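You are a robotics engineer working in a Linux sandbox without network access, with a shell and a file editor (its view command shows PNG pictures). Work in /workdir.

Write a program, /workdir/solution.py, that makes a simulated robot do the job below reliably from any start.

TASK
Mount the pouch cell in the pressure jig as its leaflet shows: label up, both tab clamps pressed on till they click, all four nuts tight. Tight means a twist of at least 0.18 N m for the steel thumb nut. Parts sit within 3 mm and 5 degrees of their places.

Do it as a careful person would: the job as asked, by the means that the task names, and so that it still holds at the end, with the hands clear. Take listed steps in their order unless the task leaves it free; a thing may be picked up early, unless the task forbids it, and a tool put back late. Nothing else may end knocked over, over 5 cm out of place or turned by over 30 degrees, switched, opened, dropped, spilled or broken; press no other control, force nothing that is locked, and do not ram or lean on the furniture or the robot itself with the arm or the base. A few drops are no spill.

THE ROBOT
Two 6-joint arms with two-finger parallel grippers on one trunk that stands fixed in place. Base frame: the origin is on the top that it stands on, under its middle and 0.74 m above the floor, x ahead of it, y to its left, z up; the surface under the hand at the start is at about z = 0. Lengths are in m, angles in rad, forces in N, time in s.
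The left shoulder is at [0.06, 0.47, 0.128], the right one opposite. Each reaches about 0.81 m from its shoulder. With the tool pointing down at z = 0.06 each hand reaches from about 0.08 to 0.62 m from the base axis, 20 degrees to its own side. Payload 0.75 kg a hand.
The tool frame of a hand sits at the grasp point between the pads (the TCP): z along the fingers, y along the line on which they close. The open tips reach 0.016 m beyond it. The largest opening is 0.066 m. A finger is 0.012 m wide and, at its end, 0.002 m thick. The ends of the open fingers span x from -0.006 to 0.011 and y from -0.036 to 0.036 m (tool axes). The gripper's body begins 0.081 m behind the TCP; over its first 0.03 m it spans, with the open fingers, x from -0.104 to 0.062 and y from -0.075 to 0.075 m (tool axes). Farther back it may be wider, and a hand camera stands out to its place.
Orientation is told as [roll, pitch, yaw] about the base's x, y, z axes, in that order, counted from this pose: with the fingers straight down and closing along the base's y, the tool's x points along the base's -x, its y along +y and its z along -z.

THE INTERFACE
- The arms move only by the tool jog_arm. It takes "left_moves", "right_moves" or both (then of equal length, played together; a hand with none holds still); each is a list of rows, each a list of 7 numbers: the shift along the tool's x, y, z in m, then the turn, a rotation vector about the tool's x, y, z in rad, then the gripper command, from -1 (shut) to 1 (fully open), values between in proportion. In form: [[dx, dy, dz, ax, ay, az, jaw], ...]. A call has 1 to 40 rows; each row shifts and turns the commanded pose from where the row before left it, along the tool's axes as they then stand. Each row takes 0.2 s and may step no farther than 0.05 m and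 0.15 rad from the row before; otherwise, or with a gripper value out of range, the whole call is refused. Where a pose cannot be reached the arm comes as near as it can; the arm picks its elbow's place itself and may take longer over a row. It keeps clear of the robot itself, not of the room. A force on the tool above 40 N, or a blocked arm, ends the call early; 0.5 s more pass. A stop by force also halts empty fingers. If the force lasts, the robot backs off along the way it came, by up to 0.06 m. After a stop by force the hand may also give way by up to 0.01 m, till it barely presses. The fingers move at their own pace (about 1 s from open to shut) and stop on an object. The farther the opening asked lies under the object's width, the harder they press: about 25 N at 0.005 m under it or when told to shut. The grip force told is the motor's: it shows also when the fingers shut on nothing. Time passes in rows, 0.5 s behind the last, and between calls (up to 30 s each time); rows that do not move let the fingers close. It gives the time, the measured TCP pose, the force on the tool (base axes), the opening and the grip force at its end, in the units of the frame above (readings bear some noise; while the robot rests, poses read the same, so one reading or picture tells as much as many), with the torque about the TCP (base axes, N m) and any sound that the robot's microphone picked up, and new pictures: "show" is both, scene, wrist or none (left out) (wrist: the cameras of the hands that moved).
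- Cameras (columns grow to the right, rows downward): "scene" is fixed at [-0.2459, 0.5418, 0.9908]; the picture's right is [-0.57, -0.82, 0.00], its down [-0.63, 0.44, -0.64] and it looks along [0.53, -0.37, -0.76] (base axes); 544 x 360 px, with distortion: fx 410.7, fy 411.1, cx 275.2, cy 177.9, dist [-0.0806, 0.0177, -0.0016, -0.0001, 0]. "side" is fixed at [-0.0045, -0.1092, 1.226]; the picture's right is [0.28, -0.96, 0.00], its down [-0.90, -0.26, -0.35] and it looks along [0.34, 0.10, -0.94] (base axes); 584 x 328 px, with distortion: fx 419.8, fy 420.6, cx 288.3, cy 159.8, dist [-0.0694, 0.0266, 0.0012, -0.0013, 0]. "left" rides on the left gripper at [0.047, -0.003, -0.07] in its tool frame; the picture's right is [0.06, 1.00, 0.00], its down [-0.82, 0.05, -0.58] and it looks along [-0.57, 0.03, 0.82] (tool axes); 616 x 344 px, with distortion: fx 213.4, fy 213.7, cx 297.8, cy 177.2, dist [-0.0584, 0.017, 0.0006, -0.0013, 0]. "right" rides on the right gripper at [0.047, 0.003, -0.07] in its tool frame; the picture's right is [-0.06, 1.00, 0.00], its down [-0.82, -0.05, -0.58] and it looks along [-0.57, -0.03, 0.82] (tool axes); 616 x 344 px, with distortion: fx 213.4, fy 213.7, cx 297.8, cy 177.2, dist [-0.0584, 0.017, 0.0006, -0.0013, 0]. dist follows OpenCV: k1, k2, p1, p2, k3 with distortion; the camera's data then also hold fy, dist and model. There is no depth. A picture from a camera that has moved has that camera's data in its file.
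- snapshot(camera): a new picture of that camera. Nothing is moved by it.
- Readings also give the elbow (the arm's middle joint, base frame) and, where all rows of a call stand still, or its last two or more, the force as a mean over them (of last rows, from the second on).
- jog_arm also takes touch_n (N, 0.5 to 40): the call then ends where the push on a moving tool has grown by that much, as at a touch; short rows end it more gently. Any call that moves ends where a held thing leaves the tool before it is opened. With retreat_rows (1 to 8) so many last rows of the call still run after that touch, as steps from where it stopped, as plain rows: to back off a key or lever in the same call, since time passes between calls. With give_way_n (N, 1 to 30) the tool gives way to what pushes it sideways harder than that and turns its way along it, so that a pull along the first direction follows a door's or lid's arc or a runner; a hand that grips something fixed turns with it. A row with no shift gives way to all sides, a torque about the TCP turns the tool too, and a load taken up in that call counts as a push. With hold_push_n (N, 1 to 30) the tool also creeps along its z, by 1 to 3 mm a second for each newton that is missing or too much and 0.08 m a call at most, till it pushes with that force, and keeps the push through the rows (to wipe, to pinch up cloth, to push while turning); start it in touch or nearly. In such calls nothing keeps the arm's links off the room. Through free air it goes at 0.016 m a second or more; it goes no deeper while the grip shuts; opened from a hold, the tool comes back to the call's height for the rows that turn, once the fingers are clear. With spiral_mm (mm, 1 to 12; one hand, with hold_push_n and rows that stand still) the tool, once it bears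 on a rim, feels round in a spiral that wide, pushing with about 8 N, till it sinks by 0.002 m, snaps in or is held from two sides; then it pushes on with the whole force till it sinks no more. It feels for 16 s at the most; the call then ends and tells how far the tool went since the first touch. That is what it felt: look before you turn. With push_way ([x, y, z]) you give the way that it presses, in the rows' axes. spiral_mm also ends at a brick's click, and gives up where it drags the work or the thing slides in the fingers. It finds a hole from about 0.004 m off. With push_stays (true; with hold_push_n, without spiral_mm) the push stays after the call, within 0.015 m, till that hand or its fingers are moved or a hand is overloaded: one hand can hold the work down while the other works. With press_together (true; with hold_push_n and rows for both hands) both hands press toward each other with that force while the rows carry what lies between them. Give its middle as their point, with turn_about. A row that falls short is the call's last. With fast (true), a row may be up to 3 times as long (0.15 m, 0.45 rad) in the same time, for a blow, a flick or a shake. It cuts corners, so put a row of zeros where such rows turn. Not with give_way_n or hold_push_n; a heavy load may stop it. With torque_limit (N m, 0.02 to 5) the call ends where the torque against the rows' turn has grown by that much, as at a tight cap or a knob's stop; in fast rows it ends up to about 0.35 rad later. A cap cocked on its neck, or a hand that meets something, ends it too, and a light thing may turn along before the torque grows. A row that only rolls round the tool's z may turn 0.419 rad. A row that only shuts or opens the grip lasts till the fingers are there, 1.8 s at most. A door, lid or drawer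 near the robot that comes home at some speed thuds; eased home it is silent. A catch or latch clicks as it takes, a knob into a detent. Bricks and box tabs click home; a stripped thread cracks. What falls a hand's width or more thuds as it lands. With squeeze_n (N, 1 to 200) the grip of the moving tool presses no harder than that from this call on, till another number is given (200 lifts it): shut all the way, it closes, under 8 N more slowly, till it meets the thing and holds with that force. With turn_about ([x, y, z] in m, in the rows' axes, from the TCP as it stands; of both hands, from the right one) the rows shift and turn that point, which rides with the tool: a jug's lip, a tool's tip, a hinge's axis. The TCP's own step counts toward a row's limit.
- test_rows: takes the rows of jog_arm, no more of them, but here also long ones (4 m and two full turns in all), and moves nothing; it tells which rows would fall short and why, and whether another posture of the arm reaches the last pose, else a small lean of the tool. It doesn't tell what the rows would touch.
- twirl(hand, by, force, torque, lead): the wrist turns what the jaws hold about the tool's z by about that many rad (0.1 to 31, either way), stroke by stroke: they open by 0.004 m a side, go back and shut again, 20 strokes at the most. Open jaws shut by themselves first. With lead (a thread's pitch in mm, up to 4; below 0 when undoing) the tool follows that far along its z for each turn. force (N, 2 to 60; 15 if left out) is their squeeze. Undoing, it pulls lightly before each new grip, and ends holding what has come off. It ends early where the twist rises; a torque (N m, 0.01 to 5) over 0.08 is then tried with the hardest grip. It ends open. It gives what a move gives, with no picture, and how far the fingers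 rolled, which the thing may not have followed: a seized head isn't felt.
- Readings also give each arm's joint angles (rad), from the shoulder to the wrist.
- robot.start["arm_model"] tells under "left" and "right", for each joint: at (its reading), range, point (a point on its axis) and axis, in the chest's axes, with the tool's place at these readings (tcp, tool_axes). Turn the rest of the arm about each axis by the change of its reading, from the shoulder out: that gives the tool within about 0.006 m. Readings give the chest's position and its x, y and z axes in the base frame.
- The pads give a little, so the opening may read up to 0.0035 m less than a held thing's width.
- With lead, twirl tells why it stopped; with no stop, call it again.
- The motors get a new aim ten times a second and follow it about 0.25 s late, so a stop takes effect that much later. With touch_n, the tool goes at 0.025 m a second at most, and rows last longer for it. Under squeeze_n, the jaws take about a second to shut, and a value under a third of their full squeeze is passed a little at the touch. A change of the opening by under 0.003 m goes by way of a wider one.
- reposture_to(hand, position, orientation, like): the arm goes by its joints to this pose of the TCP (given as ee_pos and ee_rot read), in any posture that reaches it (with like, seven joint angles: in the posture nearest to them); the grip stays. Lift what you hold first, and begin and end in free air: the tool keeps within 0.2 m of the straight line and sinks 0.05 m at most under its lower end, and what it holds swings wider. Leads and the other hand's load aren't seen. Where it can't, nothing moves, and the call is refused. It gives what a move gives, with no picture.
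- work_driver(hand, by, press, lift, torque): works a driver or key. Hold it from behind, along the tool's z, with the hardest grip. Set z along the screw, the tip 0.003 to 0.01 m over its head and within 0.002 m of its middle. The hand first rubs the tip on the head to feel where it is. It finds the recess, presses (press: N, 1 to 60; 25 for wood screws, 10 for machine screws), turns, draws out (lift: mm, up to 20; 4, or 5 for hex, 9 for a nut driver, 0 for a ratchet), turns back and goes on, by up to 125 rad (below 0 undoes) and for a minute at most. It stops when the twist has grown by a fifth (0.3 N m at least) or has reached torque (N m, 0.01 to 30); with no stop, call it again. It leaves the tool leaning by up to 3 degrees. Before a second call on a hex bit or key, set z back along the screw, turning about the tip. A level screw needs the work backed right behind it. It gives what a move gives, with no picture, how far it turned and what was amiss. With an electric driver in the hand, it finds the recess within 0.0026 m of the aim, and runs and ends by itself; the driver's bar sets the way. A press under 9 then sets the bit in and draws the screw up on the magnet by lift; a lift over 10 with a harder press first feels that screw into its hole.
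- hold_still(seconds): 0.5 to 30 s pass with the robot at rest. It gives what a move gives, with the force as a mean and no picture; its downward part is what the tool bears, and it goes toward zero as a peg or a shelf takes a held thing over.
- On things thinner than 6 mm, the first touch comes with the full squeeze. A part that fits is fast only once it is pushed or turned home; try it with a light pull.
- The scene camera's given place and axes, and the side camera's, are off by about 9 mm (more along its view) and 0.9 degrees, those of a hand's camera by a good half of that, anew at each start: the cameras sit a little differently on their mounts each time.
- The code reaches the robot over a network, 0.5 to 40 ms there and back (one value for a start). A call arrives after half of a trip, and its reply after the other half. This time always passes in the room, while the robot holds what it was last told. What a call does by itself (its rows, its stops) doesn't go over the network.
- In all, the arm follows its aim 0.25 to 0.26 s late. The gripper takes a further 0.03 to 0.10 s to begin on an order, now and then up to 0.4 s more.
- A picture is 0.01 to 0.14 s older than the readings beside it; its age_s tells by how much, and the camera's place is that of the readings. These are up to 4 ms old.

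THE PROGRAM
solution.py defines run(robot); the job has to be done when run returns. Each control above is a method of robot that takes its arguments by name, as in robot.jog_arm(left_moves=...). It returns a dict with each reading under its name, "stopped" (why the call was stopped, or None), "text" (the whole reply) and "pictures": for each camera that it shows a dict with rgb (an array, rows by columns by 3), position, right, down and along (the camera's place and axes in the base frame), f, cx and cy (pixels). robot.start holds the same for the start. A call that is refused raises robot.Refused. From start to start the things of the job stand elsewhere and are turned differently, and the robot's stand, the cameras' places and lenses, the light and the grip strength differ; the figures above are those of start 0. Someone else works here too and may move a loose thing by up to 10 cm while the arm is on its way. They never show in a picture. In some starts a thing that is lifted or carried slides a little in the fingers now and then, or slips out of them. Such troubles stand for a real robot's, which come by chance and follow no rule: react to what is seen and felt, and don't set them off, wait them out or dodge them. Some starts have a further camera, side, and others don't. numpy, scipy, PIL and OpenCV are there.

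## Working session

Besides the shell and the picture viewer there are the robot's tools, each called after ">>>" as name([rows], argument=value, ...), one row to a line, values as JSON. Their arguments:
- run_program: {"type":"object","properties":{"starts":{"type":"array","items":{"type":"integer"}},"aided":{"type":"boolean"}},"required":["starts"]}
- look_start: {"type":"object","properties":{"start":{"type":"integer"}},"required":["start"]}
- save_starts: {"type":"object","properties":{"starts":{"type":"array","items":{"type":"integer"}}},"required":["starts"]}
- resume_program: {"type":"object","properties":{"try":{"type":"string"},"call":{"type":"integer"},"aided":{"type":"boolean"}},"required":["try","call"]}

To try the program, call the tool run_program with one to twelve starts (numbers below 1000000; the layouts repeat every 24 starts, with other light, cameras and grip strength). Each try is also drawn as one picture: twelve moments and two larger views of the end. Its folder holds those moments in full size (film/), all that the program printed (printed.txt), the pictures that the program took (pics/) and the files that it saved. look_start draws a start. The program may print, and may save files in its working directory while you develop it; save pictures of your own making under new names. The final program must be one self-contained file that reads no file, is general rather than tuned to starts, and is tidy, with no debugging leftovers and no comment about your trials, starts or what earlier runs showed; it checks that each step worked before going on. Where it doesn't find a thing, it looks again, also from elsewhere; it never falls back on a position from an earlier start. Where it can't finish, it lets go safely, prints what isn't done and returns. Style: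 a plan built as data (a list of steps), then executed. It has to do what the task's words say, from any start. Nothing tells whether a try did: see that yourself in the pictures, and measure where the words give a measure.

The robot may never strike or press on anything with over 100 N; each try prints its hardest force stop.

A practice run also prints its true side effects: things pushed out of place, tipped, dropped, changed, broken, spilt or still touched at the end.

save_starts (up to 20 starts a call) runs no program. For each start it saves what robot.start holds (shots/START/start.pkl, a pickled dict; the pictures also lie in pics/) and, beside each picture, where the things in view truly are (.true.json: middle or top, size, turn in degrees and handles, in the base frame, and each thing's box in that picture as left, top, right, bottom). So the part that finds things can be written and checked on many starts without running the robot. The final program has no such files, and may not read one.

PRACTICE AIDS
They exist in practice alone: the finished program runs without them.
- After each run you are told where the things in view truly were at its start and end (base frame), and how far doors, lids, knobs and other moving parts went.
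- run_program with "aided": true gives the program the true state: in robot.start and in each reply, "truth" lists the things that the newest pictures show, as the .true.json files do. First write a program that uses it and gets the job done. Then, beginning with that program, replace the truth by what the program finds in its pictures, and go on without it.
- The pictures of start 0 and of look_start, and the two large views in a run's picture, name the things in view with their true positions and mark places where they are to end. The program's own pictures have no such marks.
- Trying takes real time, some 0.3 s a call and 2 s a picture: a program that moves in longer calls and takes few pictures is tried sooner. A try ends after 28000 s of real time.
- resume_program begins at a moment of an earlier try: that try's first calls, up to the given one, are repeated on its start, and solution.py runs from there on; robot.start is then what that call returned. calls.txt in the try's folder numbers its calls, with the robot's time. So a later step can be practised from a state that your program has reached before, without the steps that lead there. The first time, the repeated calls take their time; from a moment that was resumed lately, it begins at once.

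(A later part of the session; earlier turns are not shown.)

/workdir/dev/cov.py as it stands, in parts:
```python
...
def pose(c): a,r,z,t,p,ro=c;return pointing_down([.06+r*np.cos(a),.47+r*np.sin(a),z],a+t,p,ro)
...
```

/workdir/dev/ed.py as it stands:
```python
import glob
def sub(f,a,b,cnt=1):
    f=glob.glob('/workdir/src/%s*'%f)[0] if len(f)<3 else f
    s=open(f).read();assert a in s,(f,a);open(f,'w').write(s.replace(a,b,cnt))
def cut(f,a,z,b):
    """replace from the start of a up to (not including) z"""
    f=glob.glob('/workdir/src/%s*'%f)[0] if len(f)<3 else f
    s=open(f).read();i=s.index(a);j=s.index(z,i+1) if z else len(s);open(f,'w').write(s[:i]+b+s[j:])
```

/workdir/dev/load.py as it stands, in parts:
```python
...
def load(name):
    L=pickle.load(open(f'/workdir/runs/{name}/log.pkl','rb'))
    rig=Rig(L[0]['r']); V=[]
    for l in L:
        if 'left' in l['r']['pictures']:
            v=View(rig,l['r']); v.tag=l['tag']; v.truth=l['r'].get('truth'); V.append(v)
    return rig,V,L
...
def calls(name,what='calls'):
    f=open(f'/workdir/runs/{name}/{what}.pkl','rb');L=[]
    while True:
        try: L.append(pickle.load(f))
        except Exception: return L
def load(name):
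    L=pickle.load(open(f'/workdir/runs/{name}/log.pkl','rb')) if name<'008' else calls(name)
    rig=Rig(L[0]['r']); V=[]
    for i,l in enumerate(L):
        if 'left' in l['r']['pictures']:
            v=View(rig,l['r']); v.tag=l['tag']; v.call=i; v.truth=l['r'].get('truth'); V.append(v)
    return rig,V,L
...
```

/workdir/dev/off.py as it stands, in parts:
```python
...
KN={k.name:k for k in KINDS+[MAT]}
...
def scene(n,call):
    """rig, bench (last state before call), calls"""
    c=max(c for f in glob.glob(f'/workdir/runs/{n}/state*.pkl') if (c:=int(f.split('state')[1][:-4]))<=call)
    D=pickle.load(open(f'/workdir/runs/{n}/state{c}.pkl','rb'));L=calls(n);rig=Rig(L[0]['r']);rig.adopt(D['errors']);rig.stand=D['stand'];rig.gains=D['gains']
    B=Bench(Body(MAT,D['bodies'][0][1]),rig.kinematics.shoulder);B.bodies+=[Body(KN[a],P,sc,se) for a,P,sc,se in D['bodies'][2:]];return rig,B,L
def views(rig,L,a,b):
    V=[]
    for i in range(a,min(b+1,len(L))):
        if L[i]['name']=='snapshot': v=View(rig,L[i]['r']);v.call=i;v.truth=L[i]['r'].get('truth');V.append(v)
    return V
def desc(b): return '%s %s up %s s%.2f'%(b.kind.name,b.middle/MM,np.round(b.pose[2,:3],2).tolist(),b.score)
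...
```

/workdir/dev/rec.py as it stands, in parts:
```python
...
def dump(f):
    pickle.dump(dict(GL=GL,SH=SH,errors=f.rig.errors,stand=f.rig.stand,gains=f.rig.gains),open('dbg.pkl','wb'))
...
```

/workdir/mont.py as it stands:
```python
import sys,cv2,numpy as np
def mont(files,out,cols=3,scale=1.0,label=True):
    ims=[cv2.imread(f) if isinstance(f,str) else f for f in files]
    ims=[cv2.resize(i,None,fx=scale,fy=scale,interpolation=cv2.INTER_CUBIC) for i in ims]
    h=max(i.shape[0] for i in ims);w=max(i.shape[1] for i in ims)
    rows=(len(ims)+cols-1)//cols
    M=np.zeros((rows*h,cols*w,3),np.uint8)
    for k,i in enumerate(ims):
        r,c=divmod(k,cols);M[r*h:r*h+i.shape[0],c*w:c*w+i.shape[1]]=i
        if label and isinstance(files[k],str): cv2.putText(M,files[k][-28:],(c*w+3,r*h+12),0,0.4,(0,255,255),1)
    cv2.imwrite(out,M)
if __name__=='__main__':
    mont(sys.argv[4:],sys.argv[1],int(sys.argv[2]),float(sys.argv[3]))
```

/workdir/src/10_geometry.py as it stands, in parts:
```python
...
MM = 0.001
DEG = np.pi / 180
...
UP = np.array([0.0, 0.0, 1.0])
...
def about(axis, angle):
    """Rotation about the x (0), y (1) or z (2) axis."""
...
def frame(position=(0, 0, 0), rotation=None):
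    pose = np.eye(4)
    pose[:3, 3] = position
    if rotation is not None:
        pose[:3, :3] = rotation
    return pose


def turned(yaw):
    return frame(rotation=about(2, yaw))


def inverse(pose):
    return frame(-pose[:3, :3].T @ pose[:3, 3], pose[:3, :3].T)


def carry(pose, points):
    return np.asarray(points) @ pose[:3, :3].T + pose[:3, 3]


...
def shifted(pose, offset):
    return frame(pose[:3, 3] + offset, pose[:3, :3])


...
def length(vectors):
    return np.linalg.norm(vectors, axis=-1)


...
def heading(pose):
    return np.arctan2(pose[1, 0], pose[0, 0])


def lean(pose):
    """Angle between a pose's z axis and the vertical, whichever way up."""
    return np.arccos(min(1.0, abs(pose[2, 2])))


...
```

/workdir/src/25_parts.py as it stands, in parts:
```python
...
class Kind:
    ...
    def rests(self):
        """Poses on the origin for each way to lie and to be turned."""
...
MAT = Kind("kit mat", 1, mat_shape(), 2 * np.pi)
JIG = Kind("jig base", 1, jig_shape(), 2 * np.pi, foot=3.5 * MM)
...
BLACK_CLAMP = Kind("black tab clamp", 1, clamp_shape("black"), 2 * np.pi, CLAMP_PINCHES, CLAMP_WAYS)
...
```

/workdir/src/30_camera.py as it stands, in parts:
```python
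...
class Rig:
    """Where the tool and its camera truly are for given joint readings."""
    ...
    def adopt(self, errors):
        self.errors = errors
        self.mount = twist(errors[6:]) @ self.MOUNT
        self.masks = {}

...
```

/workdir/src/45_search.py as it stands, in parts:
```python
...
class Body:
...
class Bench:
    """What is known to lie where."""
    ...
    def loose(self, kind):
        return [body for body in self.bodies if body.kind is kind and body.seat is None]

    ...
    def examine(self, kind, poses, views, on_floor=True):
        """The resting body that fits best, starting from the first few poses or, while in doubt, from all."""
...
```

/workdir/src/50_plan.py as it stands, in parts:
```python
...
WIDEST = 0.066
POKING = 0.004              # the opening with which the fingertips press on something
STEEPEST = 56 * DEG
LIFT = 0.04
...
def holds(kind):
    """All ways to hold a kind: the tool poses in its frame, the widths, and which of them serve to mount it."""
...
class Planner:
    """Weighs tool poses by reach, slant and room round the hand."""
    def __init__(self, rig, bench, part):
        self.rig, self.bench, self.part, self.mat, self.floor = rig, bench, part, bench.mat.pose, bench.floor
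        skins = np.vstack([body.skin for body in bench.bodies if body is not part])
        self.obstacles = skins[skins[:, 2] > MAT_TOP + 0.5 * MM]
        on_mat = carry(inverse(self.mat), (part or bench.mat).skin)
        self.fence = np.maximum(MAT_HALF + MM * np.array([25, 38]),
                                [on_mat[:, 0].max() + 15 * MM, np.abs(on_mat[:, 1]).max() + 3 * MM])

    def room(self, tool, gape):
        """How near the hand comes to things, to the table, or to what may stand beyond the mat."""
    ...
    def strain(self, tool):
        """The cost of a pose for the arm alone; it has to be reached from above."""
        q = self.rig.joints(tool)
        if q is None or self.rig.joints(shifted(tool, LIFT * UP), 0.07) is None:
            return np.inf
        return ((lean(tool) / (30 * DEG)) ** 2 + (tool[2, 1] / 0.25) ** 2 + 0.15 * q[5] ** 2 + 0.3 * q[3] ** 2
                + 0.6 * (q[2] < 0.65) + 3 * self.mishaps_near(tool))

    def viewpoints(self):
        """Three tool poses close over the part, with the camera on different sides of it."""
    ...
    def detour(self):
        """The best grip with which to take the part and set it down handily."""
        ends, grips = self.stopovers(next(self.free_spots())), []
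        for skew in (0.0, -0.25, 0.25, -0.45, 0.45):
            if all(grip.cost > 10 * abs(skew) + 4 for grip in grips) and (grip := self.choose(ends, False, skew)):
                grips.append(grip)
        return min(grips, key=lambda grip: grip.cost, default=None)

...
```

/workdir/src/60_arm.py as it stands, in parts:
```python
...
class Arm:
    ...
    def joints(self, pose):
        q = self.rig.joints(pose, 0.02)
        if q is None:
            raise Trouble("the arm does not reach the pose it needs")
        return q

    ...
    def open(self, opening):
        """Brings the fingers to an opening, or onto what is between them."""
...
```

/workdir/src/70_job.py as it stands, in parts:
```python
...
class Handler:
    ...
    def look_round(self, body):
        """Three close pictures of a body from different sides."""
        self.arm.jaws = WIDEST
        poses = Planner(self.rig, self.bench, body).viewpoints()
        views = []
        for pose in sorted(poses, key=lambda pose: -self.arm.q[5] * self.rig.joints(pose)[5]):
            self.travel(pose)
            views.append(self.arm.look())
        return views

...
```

```bash
cd /workdir/dev; cat load.py; cat > far2.py <<'E'
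from off import *
import load as _l, time
for n,c in (('035_start76',132),('035_start78',331)):
    rig,B,L=scene(n,c if n[-2:]=='76' else 174);
    b=B.loose(BLACK_CLAMP)
    if not b:
        V=views(rig,L,211,217);b=[B.examine(BLACK_CLAMP,[shifted(r,(0.634,-0.024,0)) for r in BLACK_CLAMP.rests()][:14],V)];B.bodies+=b
    b=b[0];del L;print(desc(b));pickle.dump((rig.errors,rig.stand,b.pose),open('far%s.pkl'%n[-2:],'wb'))
    p=Planner(rig,B,b);poses,widths,m=holds(b.kind);tools=b.pose@poses
    rows=[]
    for t,w in zip(tools,widths):
        if t[2,2]>-np.cos(80*DEG) or abs(t[2,1])>.6: continue
        q=rig.joints(t)
        if q is None: continue
        rows.append((round(lean(t)/DEG),round(w/MM),round(t[2,1],2),round(p.strain(t),1),rig.joints(shifted(t,LIFT*UP),.07) is not None,[round(p.room(shifted(t,r*MM*UP),w+.01)/MM,1) for r in (0,3.2)],q.round(2).tolist()))
    for r in sorted(rows)[:24]: print(*r)
    t=time.time();g=p.detour();print(g and g.cost,time.time()-t)
E
python far2.py
```

```text
import glob,pickle,sys,time,os
sys.path.insert(0,'/workdir')
for _f in sorted(glob.glob('/workdir/src/*.py')):
    exec(compile(open(_f).read(),_f,'exec'),globals())
from mont import mont
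np.set_printoptions(precision=1,suppress=True,linewidth=190)
def load(name):
    L=pickle.load(open(f'/workdir/runs/{name}/log.pkl','rb'))
    rig=Rig(L[0]['r']); V=[]
    for l in L:
        if 'left' in l['r']['pictures']:
            v=View(rig,l['r']); v.tag=l['tag']; v.truth=l['r'].get('truth'); V.append(v)
    return rig,V,L
def loadc(name,which=1):
    rig,V,L=load(name); rig.adopt(pickle.load(open(f'/workdir/v/cal_{name}.pkl','rb'))[which]); return rig,V,L
def tpose(t): return frame(t['centre'],about(2,t['yaw']*DEG))
def slab(v,pose,half,ppm,grid=10):
    """picture of the pose's xy plane; half=(hx,hy) mm"""
    w,h=int(2*half[0]*ppm),int(2*half[1]*ppm)
    A=np.array([[MM/ppm,0,-half[0]*MM],[0,-MM/ppm,half[1]*MM],[0,0,0],[0,0,1]])
    Hh=v.projection@pose@A
    im=cv2.warpPerspective(v.rgb[:,:,::-1],Hh,(w,h),flags=cv2.INTER_CUBIC|cv2.WARP_INVERSE_MAP)
    m=cv2.warpPerspective(v.open_pixels(),Hh,(w,h),flags=cv2.WARP_INVERSE_MAP)>0
    return im,m
def gridon(im,half,ppm,grid=10):
    im=np.ascontiguousarray(im.astype(np.uint8));o=im.copy()
    for a in range(-200,201,grid):
        x=int(round((a+half[0])*ppm));y=int(round((half[1]-a)*ppm))
        cv2.line(o,(x,0),(x,9999),(0,255,0),1);cv2.line(o,(0,y),(9999,y),(0,255,0),1)
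    im=cv2.addWeighted(im,.75,o,.25,0)
    for a in range(-200,201,grid):
        x=int(round((a+half[0])*ppm));y=int(round((half[1]-a)*ppm))
        cv2.putText(im,str(a),(x,10),0,.35,(0,255,255));cv2.putText(im,str(a),(0,y),0,.35,(0,255,255))
    return im
def medslab(V,pose,half,ppm):
    S=[slab(v,pose,half,ppm) for v in V]
    return gridon(sum(i*m[...,None].astype(float) for i,m in S)/np.maximum(sum(m[...,None].astype(float) for i,m in S),1),half,ppm)
def draw(v,items,scale=3,crop=True,blockers=(),size=None):
    im=cv2.resize(v.rgb[:,:,::-1],None,fx=scale,fy=scale,interpolation=cv2.INTER_CUBIC);allp=[]
    for sh,P in items:
        pts=carry(P,sh.outline(carry(inverse(P),v.camera[:3,3])))
        px,seen=in_sight(v,pts,[*items,*blockers]);allp+=list(px[seen])
        for u in px[seen]: cv2.circle(im,tuple(int(a) for a in np.round(((u+.5)*scale-.5)*16)),12,(0,255,0),-1,cv2.LINE_AA,4)
    if crop and allp:
        a=np.array(allp);c=(a.min(0)+a.max(0))/2;r=(a.max(0)-a.min(0)).max()/2+8
        im=cv2.getRectSubPix(im,(int(2*r*scale),)*2,tuple(c*scale))
    if size: im=cv2.resize(im,(size,size),interpolation=cv2.INTER_AREA)
    return im
def fitdims(make,dims,cases,fixed=(),rounds=(3,2,2,2,2),sd=2.):
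    """cases: list of [pose,views]; joint fit of poses and dimensions"""
    keys=[k for k in dims if k not in fixed];dims=dict(dims);n=len(keys)
    for reach in rounds:
        mk=lambda d,v:make(**d,**({'w':v.opening/MM} if 'w' in make.__code__.co_varnames[:make.__code__.co_argcount] else {}))
        A=[];O=[];W=[];cache={}
        for ci,(P,views) in enumerate(cases):
            for v in views:
                key=round(v.opening,4) if 'w' in make.__code__.co_varnames[:make.__code__.co_argcount] else 0
                if key not in cache: cache[key]=(mk(dims,v),[mk({**dims,k:dims[k]+1e-5},v) for k in keys])
                sh,sh2=cache[key]
                s,o,w,seen=find_edges(v,sh,P,[],reach);eye=carry(inverse(P),v.camera[:3,3])
                a=np.zeros((len(s),n+6*len(cases)));a[:,n+6*ci:n+6*ci+6]=s;o0=sh.outline(eye)
                for j,t in enumerate(sh2): a[:,j]=(((t.outline(eye)-o0)[seen]@P[:3,:3].T)*s[:,:3]).sum(1)/1e-5
                A.append(a);O.append(o);W.append(w)
        A,O,W=map(np.vstack,(A,O,W));x=np.zeros(A.shape[1]);pr=np.diag(np.r_[[sd**-2]*n,([1e4]*3+[100]*3)*len(cases)])
        for width in np.geomspace(reach/2,.5,10):
            sh_=W*np.exp(-.5*((O-(A@x)[:,None])/width)**2);t=sh_.sum(1)+1e-9;B=A.T*t/(t+.2)/(2*width)**2
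            x=np.linalg.solve(B@A+pr,B@((sh_*O).sum(1)/t))
        for j,k in enumerate(keys): dims[k]+=x[j]
        for ci,c in enumerate(cases):
            d=x[n+6*ci:n+6*ci+6];c[0]=frame(c[0][:3,3]+d[:3],rot(d[3:])@c[0][:3,:3])
    e=np.sqrt(np.diag(np.linalg.inv(B@A+pr)))
    print(' '.join(f'{k}={dims[k]:.2f}({e[j]:.2f})' for j,k in enumerate(keys)))
    return dims
def calls(name,what='calls'):
    f=open(f'/workdir/runs/{name}/{what}.pkl','rb');L=[]
    while True:
        try: L.append(pickle.load(f))
        except Exception: return L
def load(name):
    L=pickle.load(open(f'/workdir/runs/{name}/log.pkl','rb')) if name<'008' else calls(name)
    rig=Rig(L[0]['r']); V=[]
    for i,l in enumerate(L):
        if 'left' in l['r']['pictures']:
            v=View(rig,l['r']); v.tag=l['tag']; v.call=i; v.truth=l['r'].get('truth'); V.append(v)
    return rig,V,L
def loadc(name,which=1):
    rig,V,L=load(name);f=f'/workdir/v/cal_{name}.pkl'
    if not os.path.exists(f):
        rig.calibrate([v for v in V if v.tag=='survey']);pickle.dump((rig.errors,rig.errors),open(f,'wb'))
    rig.adopt(pickle.load(open(f,'rb'))[which]); return rig,V,L

def loadc(name,which=1):
    rig,V,L=load(name);f=f'/workdir/v/cal_{name}.pkl';S=[v for v in V if v.tag=='survey'];rig.balance(S)
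    if not os.path.exists(f):
        calibrate(rig,S,match_features(S));pickle.dump((rig.errors,rig.errors),open(f,'wb'))
    rig.adopt(pickle.load(open(f,'rb'))[which]);[v.place() for v in V]; return rig,V,L
black tab clamp [507.2 -99.   13.2] up [-0.0, -1.0, 0.0] s0.45
45 27 0.0 3.1 True [np.float64(-14.4), np.float64(-13.2)] [1.01, 1.08, 0.66, -0.54, 0.77, -2.29]
50 27 -0.0 3.1 True [np.float64(-14.7), np.float64(-13.9)] [1.02, 1.05, 0.75, -0.69, 0.67, 1.0]
50 27 0.0 3.6 True [np.float64(-21.2), np.float64(-19.0)] [1.02, 1.03, 0.8, -0.72, 0.65, -2.11]
55 27 -0.0 3.9 True [np.float64(-15.1), np.float64(-14.4)] [1.03, 1.02, 0.86, -0.91, 0.58, 1.22]
55 27 0.0 4.2 True [-inf, -inf] [1.03, 1.01, 0.9, -0.95, 0.57, -1.88]
60 27 -0.0 4.8 True [-inf, np.float64(-13.9)] [1.04, 1.0, 0.94, -1.17, 0.54, 1.47]
60 27 0.0 4.9 True [-inf, -inf] [1.04, 1.0, 0.97, -1.21, 0.53, -1.63]
65 27 0.0 5.7 True [-inf, -inf] [1.05, 1.01, 1.02, -1.47, 0.53, -1.37]
65 27 -0.0 5.8 True [-inf, -inf] [1.05, 1.0, 1.0, -1.44, 0.53, 1.74]
15.58814762419257 0.3969144821166992
black tab clamp [633.9 -23.7  14.1] up [-0.0, -0.42, 0.91] s0.33
55 18 0.0 4.5 True [-inf, -inf] [0.75, 1.09, 0.76, -0.34, 0.36, -2.71]
60 18 -0.0 4.1 True [np.float64(-0.5), np.float64(2.7)] [0.75, 1.1, 0.77, -0.5, 0.27, 0.6]
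None 0.11102032661437988
```

```bash
cd /workdir; sed -n 95,173p src/10_geometry.py; sed -n 1,60p src/30_camera.py
```

```text
def lean(pose):
    """Angle between a pose's z axis and the vertical, whichever way up."""
    return np.arccos(min(1.0, abs(pose[2, 2])))


def pointing_down(position, yaw, pitch=0.0, roll=0.0):
    """Tool pose whose camera faces `yaw`; a positive pitch swings the tips that way."""
    return frame(position, about(2, yaw) @ about(0, roll) @ about(1, np.pi - pitch))


class Kinematics:
    """The arm as a waist, two links and a spherical wrist."""

    JOINTS = [0, 1, 3, 4, 5, 6]

    def __init__(self, start):
        model = start["arm_model"][HAND]
        points, axes, at, self.limits = (
            np.array(model[key])[self.JOINTS] for key in ("point", "axis", "at", "range"))
        self.sense = np.sign(axes[0, 2])
        self.shoulder = points[1] + start["chest position"]
        upper = about(2, -self.sense * at[0]) @ (points[2] - points[1])
        self.crank = np.arctan2(upper[0], upper[2]) - at[1]
        self.upper = length(upper)
        self.fore = length(points[4] - points[2])
        self.hand = length(model["tcp"] - points[4])

    def forward(self, q):
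        waist = about(2, self.sense * q[0])
        fore = waist @ about(1, q[1] + q[2])
        tool = fore @ about(2, self.sense * q[3]) @ about(1, q[4]) @ about(2, self.sense * q[5])
        upper = waist @ about(1, q[1] + self.crank)
        reach = self.upper * upper[:, 2] + self.fore * fore[:, 2] + self.hand * tool[:, 2]
        return frame(self.shoulder + reach, tool)

    def solve(self, pose, margin=0.12):
        """Joint angles for a tool pose, elbow up, or None if it is out of reach."""
        wrist = pose[:3, 3] - self.hand * pose[:3, 2] - self.shoulder
        cosine = (wrist @ wrist - self.upper ** 2 - self.fore ** 2) / (2 * self.upper * self.fore)
        if abs(cosine) > np.cos(0.1 + 1.7 * margin):
            return None
        bend = np.arccos(cosine)
        swing = np.arctan2(np.hypot(*wrist[:2]), wrist[2]) - np.arctan2(
            self.fore * np.sin(bend), self.upper + self.fore * cosine)
        waist = np.arctan2(wrist[1], wrist[0])
        rest = (about(2, waist) @ about(1, swing + bend)).T @ pose[:3, :3]
        q = np.array([self.sense * waist, swing - self.crank, bend + self.crank,
                      self.sense * np.arctan2(rest[1, 2], rest[0, 2]),
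                      np.arccos(np.clip(rest[2, 2], -1, 1)),
                      self.sense * np.arctan2(rest[2, 1], -rest[2, 0])])
        inside = (q > self.limits[:, 0] + margin) & (q < self.limits[:, 1] - margin)
        return q if inside.all() and q[4] > 0.25 and abs(q[3]) < 1.6 else None

    def jacobian(self, q):
        pose = self.forward(q)
        columns = []
        for step in 1e-5 * np.eye(6):
            moved = self.forward(q + step)
            spin = moved[:3, :3] @ pose[:3, :3].T
            columns.append([*(moved - pose)[:3, 3], spin[2, 1], spin[0, 2], spin[1, 0]])
        return np.array(columns).T / 1e-5

    def read(self, reply):
        """Joint angles from a reply, sharpened by its more finely given tool pose."""
        q = np.array(reply[HAND + "_joint angles"])[self.JOINTS]
        pose = self.forward(q)
        told = Rotation.from_euler("xyz", reply[HAND + "_ee_rot"]).as_matrix() @ about(1, np.pi)
        weight = np.array([5, 5, 5, 1, 1, 1])
        miss = weight * np.r_[reply[HAND + "_ee_pos"] - pose[:3, 3], rotvec(told @ pose[:3, :3].T)]
        slope = weight[:, None] * self.jacobian(q)
        return q + np.linalg.solve(slope.T @ slope + np.eye(6), slope.T @ miss)

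    def bearing(self, position):
        return np.arctan2(position[1] - self.shoulder[1], position[0] - self.shoulder[0])

    def distance(self, position):
        return length((position - self.shoulder)[..., :2])


# ---------------------------------------------------------------- camera

class Rig:
    """Where the tool and its camera truly are for given joint readings."""

    MOUNT = twist(np.array([0.04729, -0.00281, -0.07007, -0.4899, -0.4619, 1.4595]))

    def __init__(self, start):
        self.kinematics = Kinematics(start)
        self.gains = np.ones(3, np.float32)
        self.stand = np.eye(4)
        self.adopt(np.zeros(12))
        shot = start["pictures"][HAND]
        self.lens = np.array([[shot["f"], 0, shot["cx"] - 0.5], [0, shot["fy"], shot["cy"] - 0.5], [0, 0, 1]])
        self.size = shot["rgb"].shape[1::-1]
        self.maps = cv2.initUndistortRectifyMap(
            self.lens, np.array(shot["dist"]), None, self.lens, self.size, cv2.CV_32FC1)
        grid = np.dstack(np.meshgrid(*map(range, self.size)))
        self.pixel_rays = np.float32(self.rays(grid.reshape(-1, 2))).reshape(*grid.shape[:2], 3)

    def adopt(self, errors):
        self.errors = errors
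        self.mount = twist(errors[6:]) @ self.MOUNT
        self.masks = {}

    def tool(self, q):
        return self.stand @ self.kinematics.forward(q + self.errors[:6])

    def joints(self, pose, margin=0.12):
        q = self.kinematics.solve(inverse(self.stand) @ pose, margin)
        return None if q is None else q - self.errors[:6]

    def rays(self, pixels):
        return unit(np.c_[pixels, np.ones(len(pixels))] @ np.linalg.inv(self.lens).T)

    def beside_fingers(self, opening_mm):
        """Mask of the pixels that the fingers leave free."""
        if opening_mm not in self.masks:
            mask = np.zeros(self.size[::-1], np.uint8)
            mask[3:-3, 3:-3] = 255
            rim = 4 if self.errors.any() else 24
            for piece in fingers(opening_mm).pieces:
                image = carry(inverse(self.mount), piece.points) @ self.lens.T
                image = image[image[:, 2] > 0.004]
                outline = cv2.convexHull((image[:, :2] / image[:, 2:]).round().astype(np.int32))
                cv2.fillConvexPoly(mask, outline, 0)
                cv2.polylines(mask, [outline], True, 0, rim)
            self.masks[opening_mm] = mask
        return self.masks[opening_mm]

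    def balance(self, views):
        """Sets the colour gains so that the mat shows in its own colour."""
        colours = np.vstack([view.rgb[view.open_pixels() > 0][::7] for view in views]).astype(float)
        red, green, blue = colours.T
        self.gains = np.float32(MAT_RGB / np.median(colours[(blue > 1.25 * red) & (green > 1.15 * red)], axis=0))

    def hsv(self, rgb):
        hsv = cv2.cvtColor(np.float32(rgb * self.gains), cv2.COLOR_RGB2HSV)
```

```bash
cd /workdir/dev; cat > far3.py <<'E'
from off import *
rig,B,L=scene('035_start76',132);b=B.loose(BLACK_CLAMP)[0]
for o in B.bodies:
    if length((o.middle-b.middle)[:2])<.2: print(desc(o))
print('on mat',carry(inverse(B.mat.pose),b.middle)/MM, heading(B.mat.pose)/DEG)
V=views(rig,L,133,138)+views(rig,L,155,168)
cv2.imwrite('/workdir/v/a.png',np.vstack([np.hstack([v.rgb[:,:,::-1] for v in V[i:i+2]]) for i in (0,2,4)]))
E
python far3.py
```

```text
top plate [482.4  80.7  10. ] up [0.0, -0.0, 1.0] s0.76
spring [421.  -10.9  21.3] up [0.0, -0.0, 1.0] s0.42
spring [360.3 -39.2  21.3] up [0.0, -0.01, 1.0] s0.45
black tab clamp [507.2 -99.   13.2] up [-0.0, -1.0, 0.0] s0.45
on mat [ 129.9 -312.9   13.2] 0.426202110131411
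```

View /workdir/v/a.png

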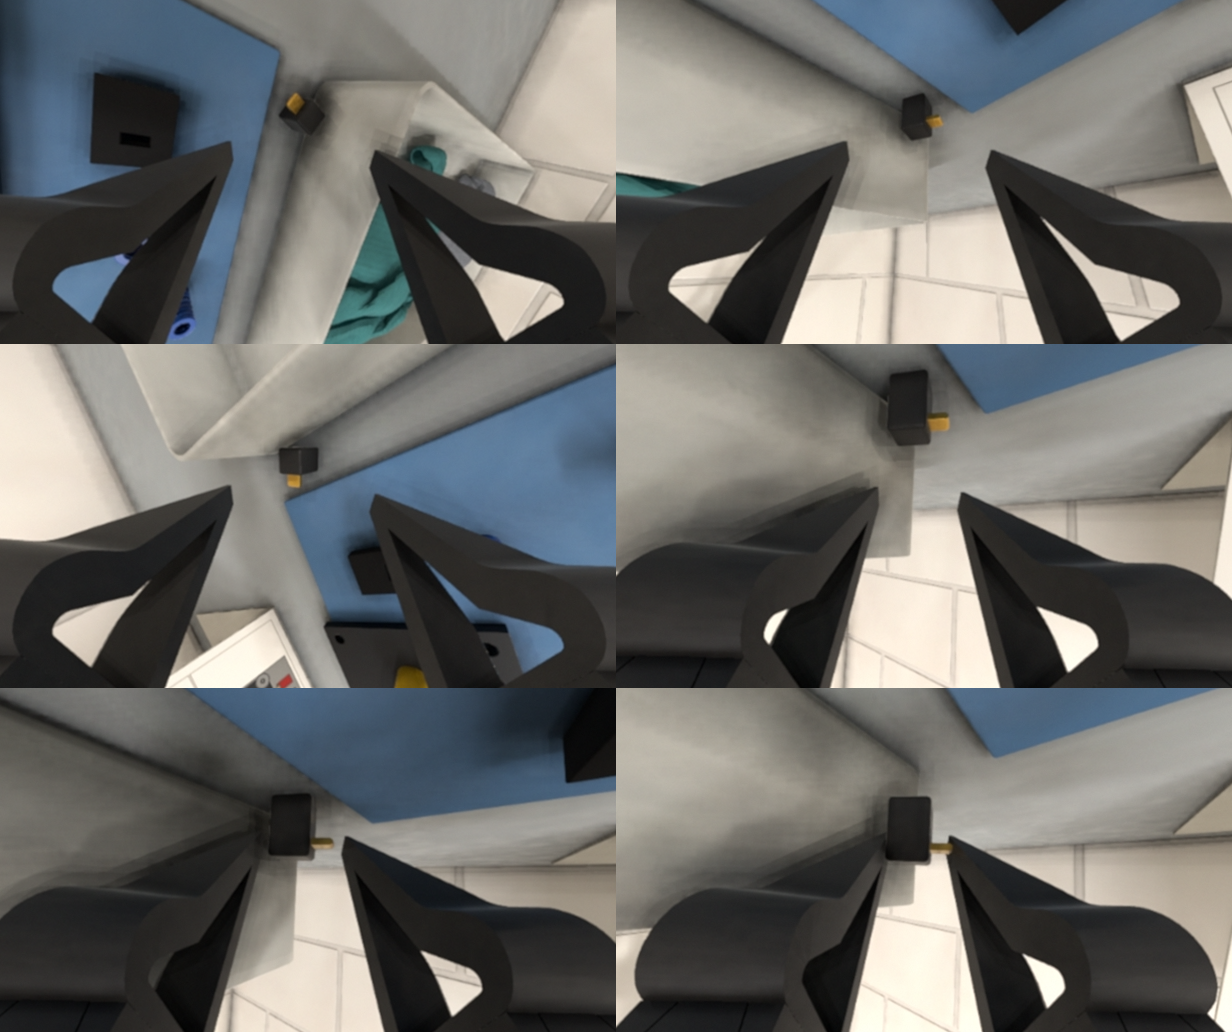

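```bash
cd /workdir/dev; ls ../runs | grep -E "^03[2-5]" | tr '\n' ' '; cat > far4.py <<'E'
from off import *
import load as _l, time
C=[]
if not os.path.exists('farcases.pkl'):
  for n in sorted(glob.glob('/workdir/runs/03[1-5]_start*')):
    n=n.split('/')[-1]
    if int(n.split('start')[1])%24 not in (0,4,6,7,11,12,13,14,15,16,17,19,21): continue
    r0=pickle.load(open(f'/workdir/runs/{n}/calls.pkl','rb'))['r']
    if r0['t']>1: continue
    SH=[s for s in calls(n,'shown') if s[5][0][0]=='black tab clamp']
    if not SH: continue
    c=max(c for f in glob.glob(f'/workdir/runs/{n}/state*.pkl') if (c:=int(f.split('state')[1][:-4]))<=SH[0][0])
    C.append((n,r0,pickle.load(open(f'/workdir/runs/{n}/state{c}.pkl','rb')),SH[0][5][0][1]))
  pickle.dump(C,open('farcases.pkl','wb'))
rng=np.random.default_rng(0)
for n,r0,D,P in pickle.load(open('farcases.pkl','rb')):
    rig=Rig(r0);rig.adopt(D['errors']);rig.stand=D['stand']
    B=Bench(Body(MAT,D['bodies'][0][1]),rig.kinematics.shoulder);B.bodies+=[Body(KN[a],Q,sc,se) for a,Q,sc,se in D['bodies'][2:] if a!='black tab clamp']
    b=Body(BLACK_CLAMP,P);B.bodies.append(b);o=[]
    for i in range(10):
        m=carry(P,BLACK_CLAMP.shape.middle)
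        b.pose=frame(m+rng.normal(size=3)*[1.5*MM,1.5*MM,.3*MM],about(2,rng.normal()*2*DEG))@shifted(P,-m)
        g=Planner(rig,B,b).detour();o.append('%.0f/%.0f'%(g.cost,lean(b.pose@g.taking)/DEG) if g else 'NONE')
    print(n,int(n.split('start')[1])%24,b.middle/MM,*o)
E
python far4.py
```

```text
032_start0 033_start72 033_start73 033_start74 033_start75 033_start82 033_start84 033_start86 033_start88 033_start89 033_start90 033_start91 033_start92 034_start82 035_start76 035_start77 035_start78 035_start79 035_start80 035_start81 035_start83 035_start85 035_start87 035_start93 035_start94 035_start95 Traceback (most recent call last):
  File "/workdir/dev/far4.py", line 8, in <module>
    r0=pickle.load(open(f'/workdir/runs/{n}/calls.pkl','rb'))['r']
       ~~~~~~~~~~~^^^^^^^^^^^^^^^^^^^^^^^^^^^^^^^^^^^^^^^^^^^
EOFError: Ran out of input
```

```bash
cd /workdir/dev; df -h /workdir | tail -1; du -sh ../runs; sed -i "s|    r0=pickle.load(open(f'/workdir/runs/{n}/calls.pkl','rb'))\['r'\]|    try: r0=pickle.load(open(f'/workdir/runs/{n}/calls.pkl','rb'))['r']\n    except Exception: continue|" far4.py; python far4.py
```

```text
/dev/vda        252G   15G   68G  18% /
13G	../runs
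031_start52 4 [507.9 -96.1   9.4] 14/45 16/45 15/45 15/45 15/45 NONE 14/45 NONE 15/45 17/45
031_start54 6 [632.6 -22.8  14.3] 6/55 6/55 4/55 7/55 5/55 NONE 6/55 NONE NONE 6/55
031_start55 7 [398.6 -87.1  14.3] 7/29 8/32 8/32 8/32 7/38 7/38 8/32 7/29 7/29 7/32
031_start59 11 [480.2  25.2  19.8] 6/27 5/27 5/27 6/27 6/27 5/27 5/27 6/27 5/27 5/29
031_start63 15 [ 293.5 -111.5   12.2] 1/29 1/24 1/29 1/29 1/29 1/29 1/29 1/29 2/29 1/29
031_start69 21 [554.  -58.7  10.7] 6/42 6/42 5/47 6/42 5/47 5/47 6/42 6/42 5/42 4/42
033_start72 0 [537.   17.7  19.1] 1/25 1/25 1/25 1/25 1/20 1/25 1/25 1/25 1/25 1/25
033_start84 12 [325.1 -80.8  19.1] 1/15 1/15 1/15 1/15 1/15 0/15 1/15 1/15 1/20 1/20
033_start86 14 [517.3 -99.    9.4] 5/45 5/45 5/45 5/45 4/45 5/45 5/45 6/45 5/45 5/45
033_start88 16 [450.6 -78.6  15.8] 5/43 4/33 5/43 4/33 4/43 4/43 4/33 4/43 4/43 4/43
033_start89 17 [325.8 -96.9   8.9] 2/25 2/20 2/20 2/25 2/20 1/20 3/20 2/20 2/20 1/20
033_start91 19 [544.8 -32.7  18.8] 5/32 5/35 5/32 5/35 4/32 5/32 5/35 5/35 4/32 5/32
035_start76 4 [509.8 -96.6  12.7] 11/45 18/50 NONE 15/50 15/45 15/50 18/50 NONE 16/50 10/45
035_start78 6 [633.4 -26.7  14.4] NONE NONE 6/55 6/55 5/55 6/55 NONE NONE NONE NONE
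035_start79 7 [395.2 -90.5  13.9] 8/31 7/31 7/31 8/31 7/38 7/31 7/31 7/29 7/31 8/31
035_start83 11 [482.7  25.1  20.5] 5/27 5/27 5/27 5/27 5/27 5/27 5/29 6/27 5/27 5/27
035_start85 13 [531.5   8.9  20.8] 3/37 3/37 3/37 3/37 4/42 3/37 3/42 3/37 4/32 3/42
035_start87 15 [ 295.9 -108.    13.2] 5/30 5/30 5/30 4/30 5/30 5/30 5/30 5/30 5/30 5/30
035_start93 21 [557.5 -53.5  12.5] 4/43 5/43 5/43 4/43 4/43 5/43 4/43 5/43 5/48 5/43
```

```bash
cd /workdir/dev; cat > e1.py <<'E'
from ed import *
sub('50','STEEPEST = 56 * DEG','STEEPEST = 63 * DEG')
sub('50','np.abs(on_mat[:, 1]).max() + 3 * MM]','np.abs(on_mat[:, 1]).max() + 6 * MM]')
sub('70','poses = Planner(self.rig, self.bench, body).viewpoints()','poses = Planner(self.rig, self.bench, Body(body.kind, body.pose)).viewpoints()')
E
python e1.py; python far4.py
cat > vp.py <<'E'
from off import *
import time
for n,r0,D,P in pickle.load(open('farcases.pkl','rb')):
    rig=Rig(r0);rig.adopt(D['errors']);rig.stand=D['stand']
    B=Bench(Body(MAT,D['bodies'][0][1]),rig.kinematics.shoulder);B.bodies+=[Body(KN[a],Q,sc,se) for a,Q,sc,se in D['bodies'][2:]]
    o=[];t=time.time()
    for b in B.bodies[2:]:
        try:
            a=Planner(rig,B,b).viewpoints();p=Planner(rig,B,Body(b.kind,b.pose));c=p.viewpoints()
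            if b.kind is JIG or not np.allclose(a,c): o.append('%s z%.0f l%.0f room %.0f > z%.0f l%.0f room %.0f'%(b.kind.name,a[0][2,3]/MM,lean(a[0])/DEG,min(p.room(x,WIDEST) for x in a)/MM,c[0][2,3]/MM,lean(c[0])/DEG,min(p.room(c[1]@turned(u),WIDEST) for u in np.linspace(-1.9,1.9,20))/MM))
        except Trouble as e: o.append(str(e))
    print(n,*o,'%.1f'%(time.time()-t),sep=' | ')
E
python vp.py
```

```text
031_start52 4 [507.9 -96.1   9.4] 11/45 14/45 12/45 14/45 13/45 NONE 12/45 NONE 12/45 13/45
031_start54 6 [632.6 -22.8  14.3] 6/55 6/55 4/55 7/55 5/55 8/60 6/55 NONE 11/60 6/55
031_start55 7 [398.6 -87.1  14.3] 7/29 8/32 8/32 8/32 7/38 7/38 8/32 7/29 7/29 7/32
031_start59 11 [480.2  25.2  19.8] 6/27 5/27 5/27 6/27 6/27 5/27 5/27 6/27 5/27 5/29
031_start63 15 [ 293.5 -111.5   12.2] 1/24 1/24 1/24 1/24 1/24 1/24 1/29 1/24 1/29 1/29
031_start69 21 [554.  -58.7  10.7] 6/42 6/42 5/47 6/42 5/47 5/47 6/42 6/42 5/42 4/42
033_start72 0 [537.   17.7  19.1] 1/25 1/25 1/25 1/25 1/20 1/25 1/25 1/25 1/25 1/25
033_start84 12 [325.1 -80.8  19.1] 1/15 1/15 1/15 1/15 1/15 0/15 1/15 1/15 1/20 1/20
033_start86 14 [517.3 -99.    9.4] 5/45 5/45 5/45 5/45 4/45 5/45 5/45 6/45 5/45 5/45
033_start88 16 [450.6 -78.6  15.8] 5/43 4/33 5/43 4/33 4/43 4/43 4/33 4/43 4/43 4/43
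033_start89 17 [325.8 -96.9   8.9] 2/25 2/20 2/20 2/25 2/20 1/20 3/20 2/20 2/20 1/20
033_start91 19 [544.8 -32.7  18.8] 5/32 5/35 5/32 5/35 4/32 5/32 5/35 5/35 4/32 5/32
035_start76 4 [509.8 -96.6  12.7] 10/45 10/45 10/45 11/40 11/45 10/45 11/45 10/45 11/40 10/45
035_start78 6 [633.4 -26.7  14.4] 12/60 NONE 6/55 6/55 5/55 6/55 NONE 7/60 9/60 12/60
035_start79 7 [395.2 -90.5  13.9] 8/31 7/31 7/31 8/31 7/38 7/31 7/31 7/29 7/31 8/31
035_start83 11 [482.7  25.1  20.5] 5/27 5/27 5/27 5/27 5/27 5/27 5/29 6/27 5/27 5/27
035_start85 13 [531.5   8.9  20.8] 3/37 3/37 3/37 3/37 4/42 3/37 3/42 3/37 4/32 3/42
035_start87 15 [ 295.9 -108.    13.2] 3/30 3/30 3/30 3/30 3/30 3/30 3/30 3/30 3/30 3/30
035_start93 21 [557.5 -53.5  12.5] 4/43 5/43 5/43 4/43 4/43 5/43 4/43 5/43 5/48 5/43
031_start52 | jig base z95 l0 room 3 > z125 l5 room 5 | 0.4
031_start54 | jig base z96 l0 room 3 > z125 l5 room 5 | 0.5
031_start55 | jig base z96 l0 room 1 > z126 l5 room 6 | 0.7
031_start59 | jig base z96 l0 room 2 > z156 l0 room 36 | 0.6
031_start63 | jig base z95 l0 room 1 > z125 l5 room 6 | 0.5
031_start69 | jig base z94 l0 room 1 > z154 l0 room 33 | 0.6
033_start72 | jig base z95 l0 room 1 > z125 l5 room 6 | 0.5
033_start84 | jig base z96 l0 room 3 > z126 l0 room 10 | 0.4
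033_start86 | jig base z96 l0 room 1 > z156 l0 room 36 | 0.6
033_start88 | jig base z96 l0 room 1 > z126 l5 room 6 | 0.6
033_start89 | jig base z96 l0 room 3 > z125 l5 room 5 | 0.5
033_start91 | jig base z96 l0 room 3 > z126 l0 room 10 | 0.5
035_start76 | jig base z96 l0 room 3 > z125 l5 room 5 | 0.4
035_start78 | jig base z96 l0 room 3 > z125 l5 room 5 | 0.5
035_start79 | jig base z96 l0 room 1 > z125 l5 room 6 | 0.7
035_start83 | jig base z95 l0 room 2 > z155 l0 room 36 | 0.6
035_start85 | jig base z93 l0 room 0 > z153 l0 room 33 | 0.6
035_start87 | jig base z95 l0 room 1 > z125 l5 room 6 | 0.5
035_start93 | jig base z94 l0 room 0 > z154 l0 room 33 | 0.6
```

```bash
cd /workdir/dev; cat > far5.py <<'E'
from off import *
rng=np.random.default_rng(1)
for n,r0,D,P in pickle.load(open('farcases.pkl','rb')):
    if int(n.split('start')[1])%24 not in (4,6): continue
    rig=Rig(r0);rig.adopt(D['errors']);rig.stand=D['stand']
    B=Bench(Body(MAT,D['bodies'][0][1]),rig.kinematics.shoulder);B.bodies+=[Body(KN[a],Q,sc,se) for a,Q,sc,se in D['bodies'][2:] if a!='black tab clamp']
    b=Body(BLACK_CLAMP,P);B.bodies.append(b);o=[];shown=0
    for i in range(40):
        m=carry(P,BLACK_CLAMP.shape.middle)
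        b.pose=frame(m+rng.normal(size=3)*[2*MM,2*MM,.3*MM],about(2,rng.normal()*3*DEG))@shifted(P,-m)
        p=Planner(rig,B,b);g=p.detour();o.append('%.0f'%g.cost if g else 'NONE')
        if not g and shown<1 and len(sys.argv)>1:
            shown+=1;poses,widths,m=holds(b.kind);print(desc(b))
            for skew in (0,-.25,.25,-.45,.45):
              rows=[]
              for t,w in zip(frame(b.middle)@turned(skew)@shifted(b.pose,-b.middle)@poses,widths):
                if t[2,2]>-np.cos(70*DEG) or abs(t[2,1])>.6: continue
                q=rig.joints(t,0.03)
                if q is None: continue
                rows.append((round(lean(t)/DEG),round(w/MM),round(t[2,0],2),round(p.strain(t),1),rig.joints(t) is not None,rig.joints(shifted(t,LIFT*UP),.07) is not None,[round(float(p.room(shifted(t,r*MM*UP),w+.006))/MM,1) for r in (0,3.2)],q.round(2).tolist()))
              for r in sorted(rows)[:5]: print(skew,*r)
    print(n,*o)
E
python far5.py 1
```

```text
black tab clamp [510.7 -95.    9. ] up [-0.0, -0.0, -1.0] s0.00
0 45 26 -0.71 inf False True [-inf, -inf] [1.0, 1.13, 0.58, -0.52, 0.8, 0.84]
0 45 26 0.71 inf False True [-inf, -inf] [1.01, 1.1, 0.65, -0.55, 0.77, -2.27]
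0 50 26 -0.77 3.1 True True [-inf, -inf] [1.02, 1.07, 0.74, -0.7, 0.67, 1.02]
0 50 26 0.77 3.6 True True [-inf, -inf] [1.02, 1.06, 0.78, -0.73, 0.65, -2.08]
0 55 26 -0.82 3.8 True True [-inf, -inf] [1.03, 1.04, 0.85, -0.92, 0.58, 1.24]
-0.25 40 26 -0.64 inf False True [-inf, -0.4] [0.94, 1.11, 0.58, -0.2, 0.78, 0.37]
-0.25 40 26 0.64 2.9 True True [-inf, -9.4] [0.94, 1.07, 0.66, -0.21, 0.73, -2.75]
-0.25 45 26 -0.71 2.3 True True [-inf, -inf] [0.95, 1.03, 0.77, -0.29, 0.58, 0.47]
-0.25 45 26 0.71 3.3 True True [-inf, -17.7] [0.95, 1.01, 0.83, -0.31, 0.55, -2.65]
-0.25 50 26 -0.77 2.9 True True [-inf, -7.4] [0.95, 0.99, 0.9, -0.45, 0.43, 0.63]
-0.45 40 26 -0.64 2.4 True True [-inf, 5.7] [0.9, 1.08, 0.63, 0.03, 0.72, 0.02]
-0.45 45 26 -0.71 2.2 True True [-inf, 1.3] [0.9, 1.01, 0.81, 0.03, 0.53, 0.01]
-0.45 50 26 -0.77 2.8 True True [-inf, -4.3] [0.9, 0.97, 0.94, 0.04, 0.35, 0.01]
0.45 55 18 0.82 inf False True [-inf, -inf] [0.71, 1.19, 0.58, 0.96, 0.89, 1.86]
0.45 60 18 -0.87 inf False True [-inf, -inf] [0.7, 1.17, 0.64, 1.11, 0.85, -1.41]
0.45 60 18 0.87 inf False True [-inf, -inf] [0.7, 1.17, 0.67, 1.13, 0.84, 1.7]
0.45 65 18 -0.91 inf False True [-inf, -inf] [0.69, 1.17, 0.71, 1.28, 0.83, -1.57]
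0.45 65 18 0.91 inf False True [-inf, -inf] [0.69, 1.17, 0.72, 1.3, 0.83, 1.54]
031_start52 11 NONE 13 14 13 13 12 10 NONE 10 10 11 12 9 12 12 13 14 17 10 12 NONE 12 9 NONE 16 12 12 14 NONE 11 12 14 11 10 16 13 9 14 NONE
black tab clamp [635.4 -24.6  14.1] up [-0.0, -0.42, 0.91] s0.00
0 50 18 -0.77 inf False False [12.0, 15.2] [0.75, 1.19, 0.49, -0.2, 0.61, 0.31]
0 50 18 0.77 inf False True [-inf, -8.1] [0.75, 1.15, 0.58, -0.22, 0.56, -2.81]
0 55 18 -0.82 inf False True [3.4, 6.6] [0.75, 1.12, 0.68, -0.33, 0.41, 0.45]
0 55 18 -0.82 inf False True [8.7, 11.9] [0.75, 1.15, 0.61, -0.3, 0.45, 0.41]
0 55 18 0.82 4.5 True True [-inf, -inf] [0.75, 1.1, 0.74, -0.37, 0.38, -2.66]
-0.25 50 18 -0.77 inf False True [15.6, 18.8] [0.68, 1.18, 0.5, 0.24, 0.6, -0.26]
-0.25 50 18 0.77 inf False True [-inf, -8.2] [0.68, 1.15, 0.59, 0.26, 0.55, 2.86]
-0.25 55 18 -0.82 inf False True [7.2, 10.4] [0.68, 1.11, 0.69, 0.36, 0.4, -0.38]
-0.25 55 18 -0.82 inf False True [9.8, 13.0] [0.68, 1.15, 0.61, 0.33, 0.44, -0.35]
-0.25 55 18 0.82 4.5 True True [-inf, -inf] [0.67, 1.1, 0.74, 0.39, 0.37, 2.73]
0.25 60 18 -0.87 inf False True [-inf, -inf] [0.83, 1.18, 0.61, -0.88, 0.56, 1.11]
0.25 60 18 0.87 inf False True [-inf, -inf] [0.83, 1.17, 0.65, -0.93, 0.54, -1.97]
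0.25 65 18 -0.91 inf False True [-inf, -inf] [0.83, 1.16, 0.71, -1.18, 0.5, 1.4]
0.25 65 18 -0.91 inf False True [-inf, -inf] [0.83, 1.18, 0.65, -1.11, 0.51, 1.33]
0.25 65 18 0.91 inf False True [-inf, -inf] [0.83, 1.18, 0.68, -1.16, 0.5, -1.76]
-0.45 55 18 -0.82 inf False True [7.2, 10.4] [0.62, 1.19, 0.54, 0.67, 0.59, -0.79]
-0.45 55 18 0.82 inf False True [-inf, -inf] [0.62, 1.16, 0.61, 0.71, 0.56, 2.3]
-0.45 60 18 -0.87 inf False True [-inf, 2.1] [0.61, 1.14, 0.69, 0.94, 0.47, -1.06]
-0.45 60 18 -0.87 inf False True [1.4, 4.6] [0.62, 1.17, 0.62, 0.87, 0.49, -0.99]
-0.45 60 18 0.87 inf False True [-inf, -inf] [0.61, 1.13, 0.73, 0.99, 0.45, 2.02]
031_start54 NONE 8 6 6 6 6 12 6 NONE 12 7 6 6 4 6 6 6 6 NONE 6 4 NONE 6 7 6 5 12 NONE 3 NONE NONE 6 6 6 5 5 8 6 9 6
035_start76 10 10 10 10 11 11 11 9 10 10 10 11 9 11 12 13 13 13 9 13 15 11 13 13 10 12 10 11 10 11 14 10 11 10 12 12 10 11 12 11
black tab clamp [639.  -24.   14.4] up [-0.0, -0.42, 0.91] s0.00
0 50 18 0.77 inf False False [-inf, -8.1] [0.76, 1.19, 0.51, -0.28, 0.61, -2.73]
0 55 18 -0.82 inf False True [3.5, 6.7] [0.76, 1.14, 0.63, -0.42, 0.46, 0.54]
0 55 18 -0.82 inf False True [9.9, 13.1] [0.76, 1.18, 0.54, -0.38, 0.51, 0.49]
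0 55 18 0.82 inf False True [-inf, -inf] [0.76, 1.13, 0.68, -0.46, 0.43, -2.55]
0 55 18 0.82 inf False True [-inf, -inf] [0.76, 1.16, 0.61, -0.41, 0.47, -2.6]
-0.25 50 18 0.77 inf False False [-inf, -8.3] [0.69, 1.16, 0.57, 0.16, 0.55, 2.97]
-0.25 55 18 -0.82 inf False True [7.4, 10.6] [0.69, 1.12, 0.68, 0.22, 0.39, -0.23]
-0.25 55 18 -0.82 inf False True [9.9, 13.1] [0.69, 1.16, 0.59, 0.2, 0.44, -0.21]
-0.25 55 18 0.82 inf False True [-inf, -inf] [0.69, 1.1, 0.73, 0.24, 0.36, 2.89]
-0.25 55 18 0.82 inf False True [-inf, -inf] [0.69, 1.13, 0.66, 0.22, 0.4, 2.91]
-0.45 55 18 -0.82 inf False True [7.4, 10.6] [0.63, 1.18, 0.56, 0.61, 0.54, -0.71]
-0.45 55 18 0.82 inf False True [-inf, -inf] [0.63, 1.16, 0.62, 0.65, 0.51, 2.38]
-0.45 60 18 -0.87 inf False True [-inf, 2.3] [0.62, 1.13, 0.71, 0.88, 0.41, -0.99]
-0.45 60 18 -0.87 inf False True [1.6, 4.8] [0.63, 1.16, 0.63, 0.81, 0.44, -0.92]
-0.45 60 18 0.87 inf False True [-inf, -inf] [0.62, 1.12, 0.74, 0.94, 0.4, 2.09]
035_start78 6 NONE NONE 12 12 4 6 12 12 12 7 NONE 12 5 6 7 4 5 6 NONE 6 6 NONE 4 6 12 4 7 12 4 6 5 5 NONE 6 12 7 NONE 6 9
```

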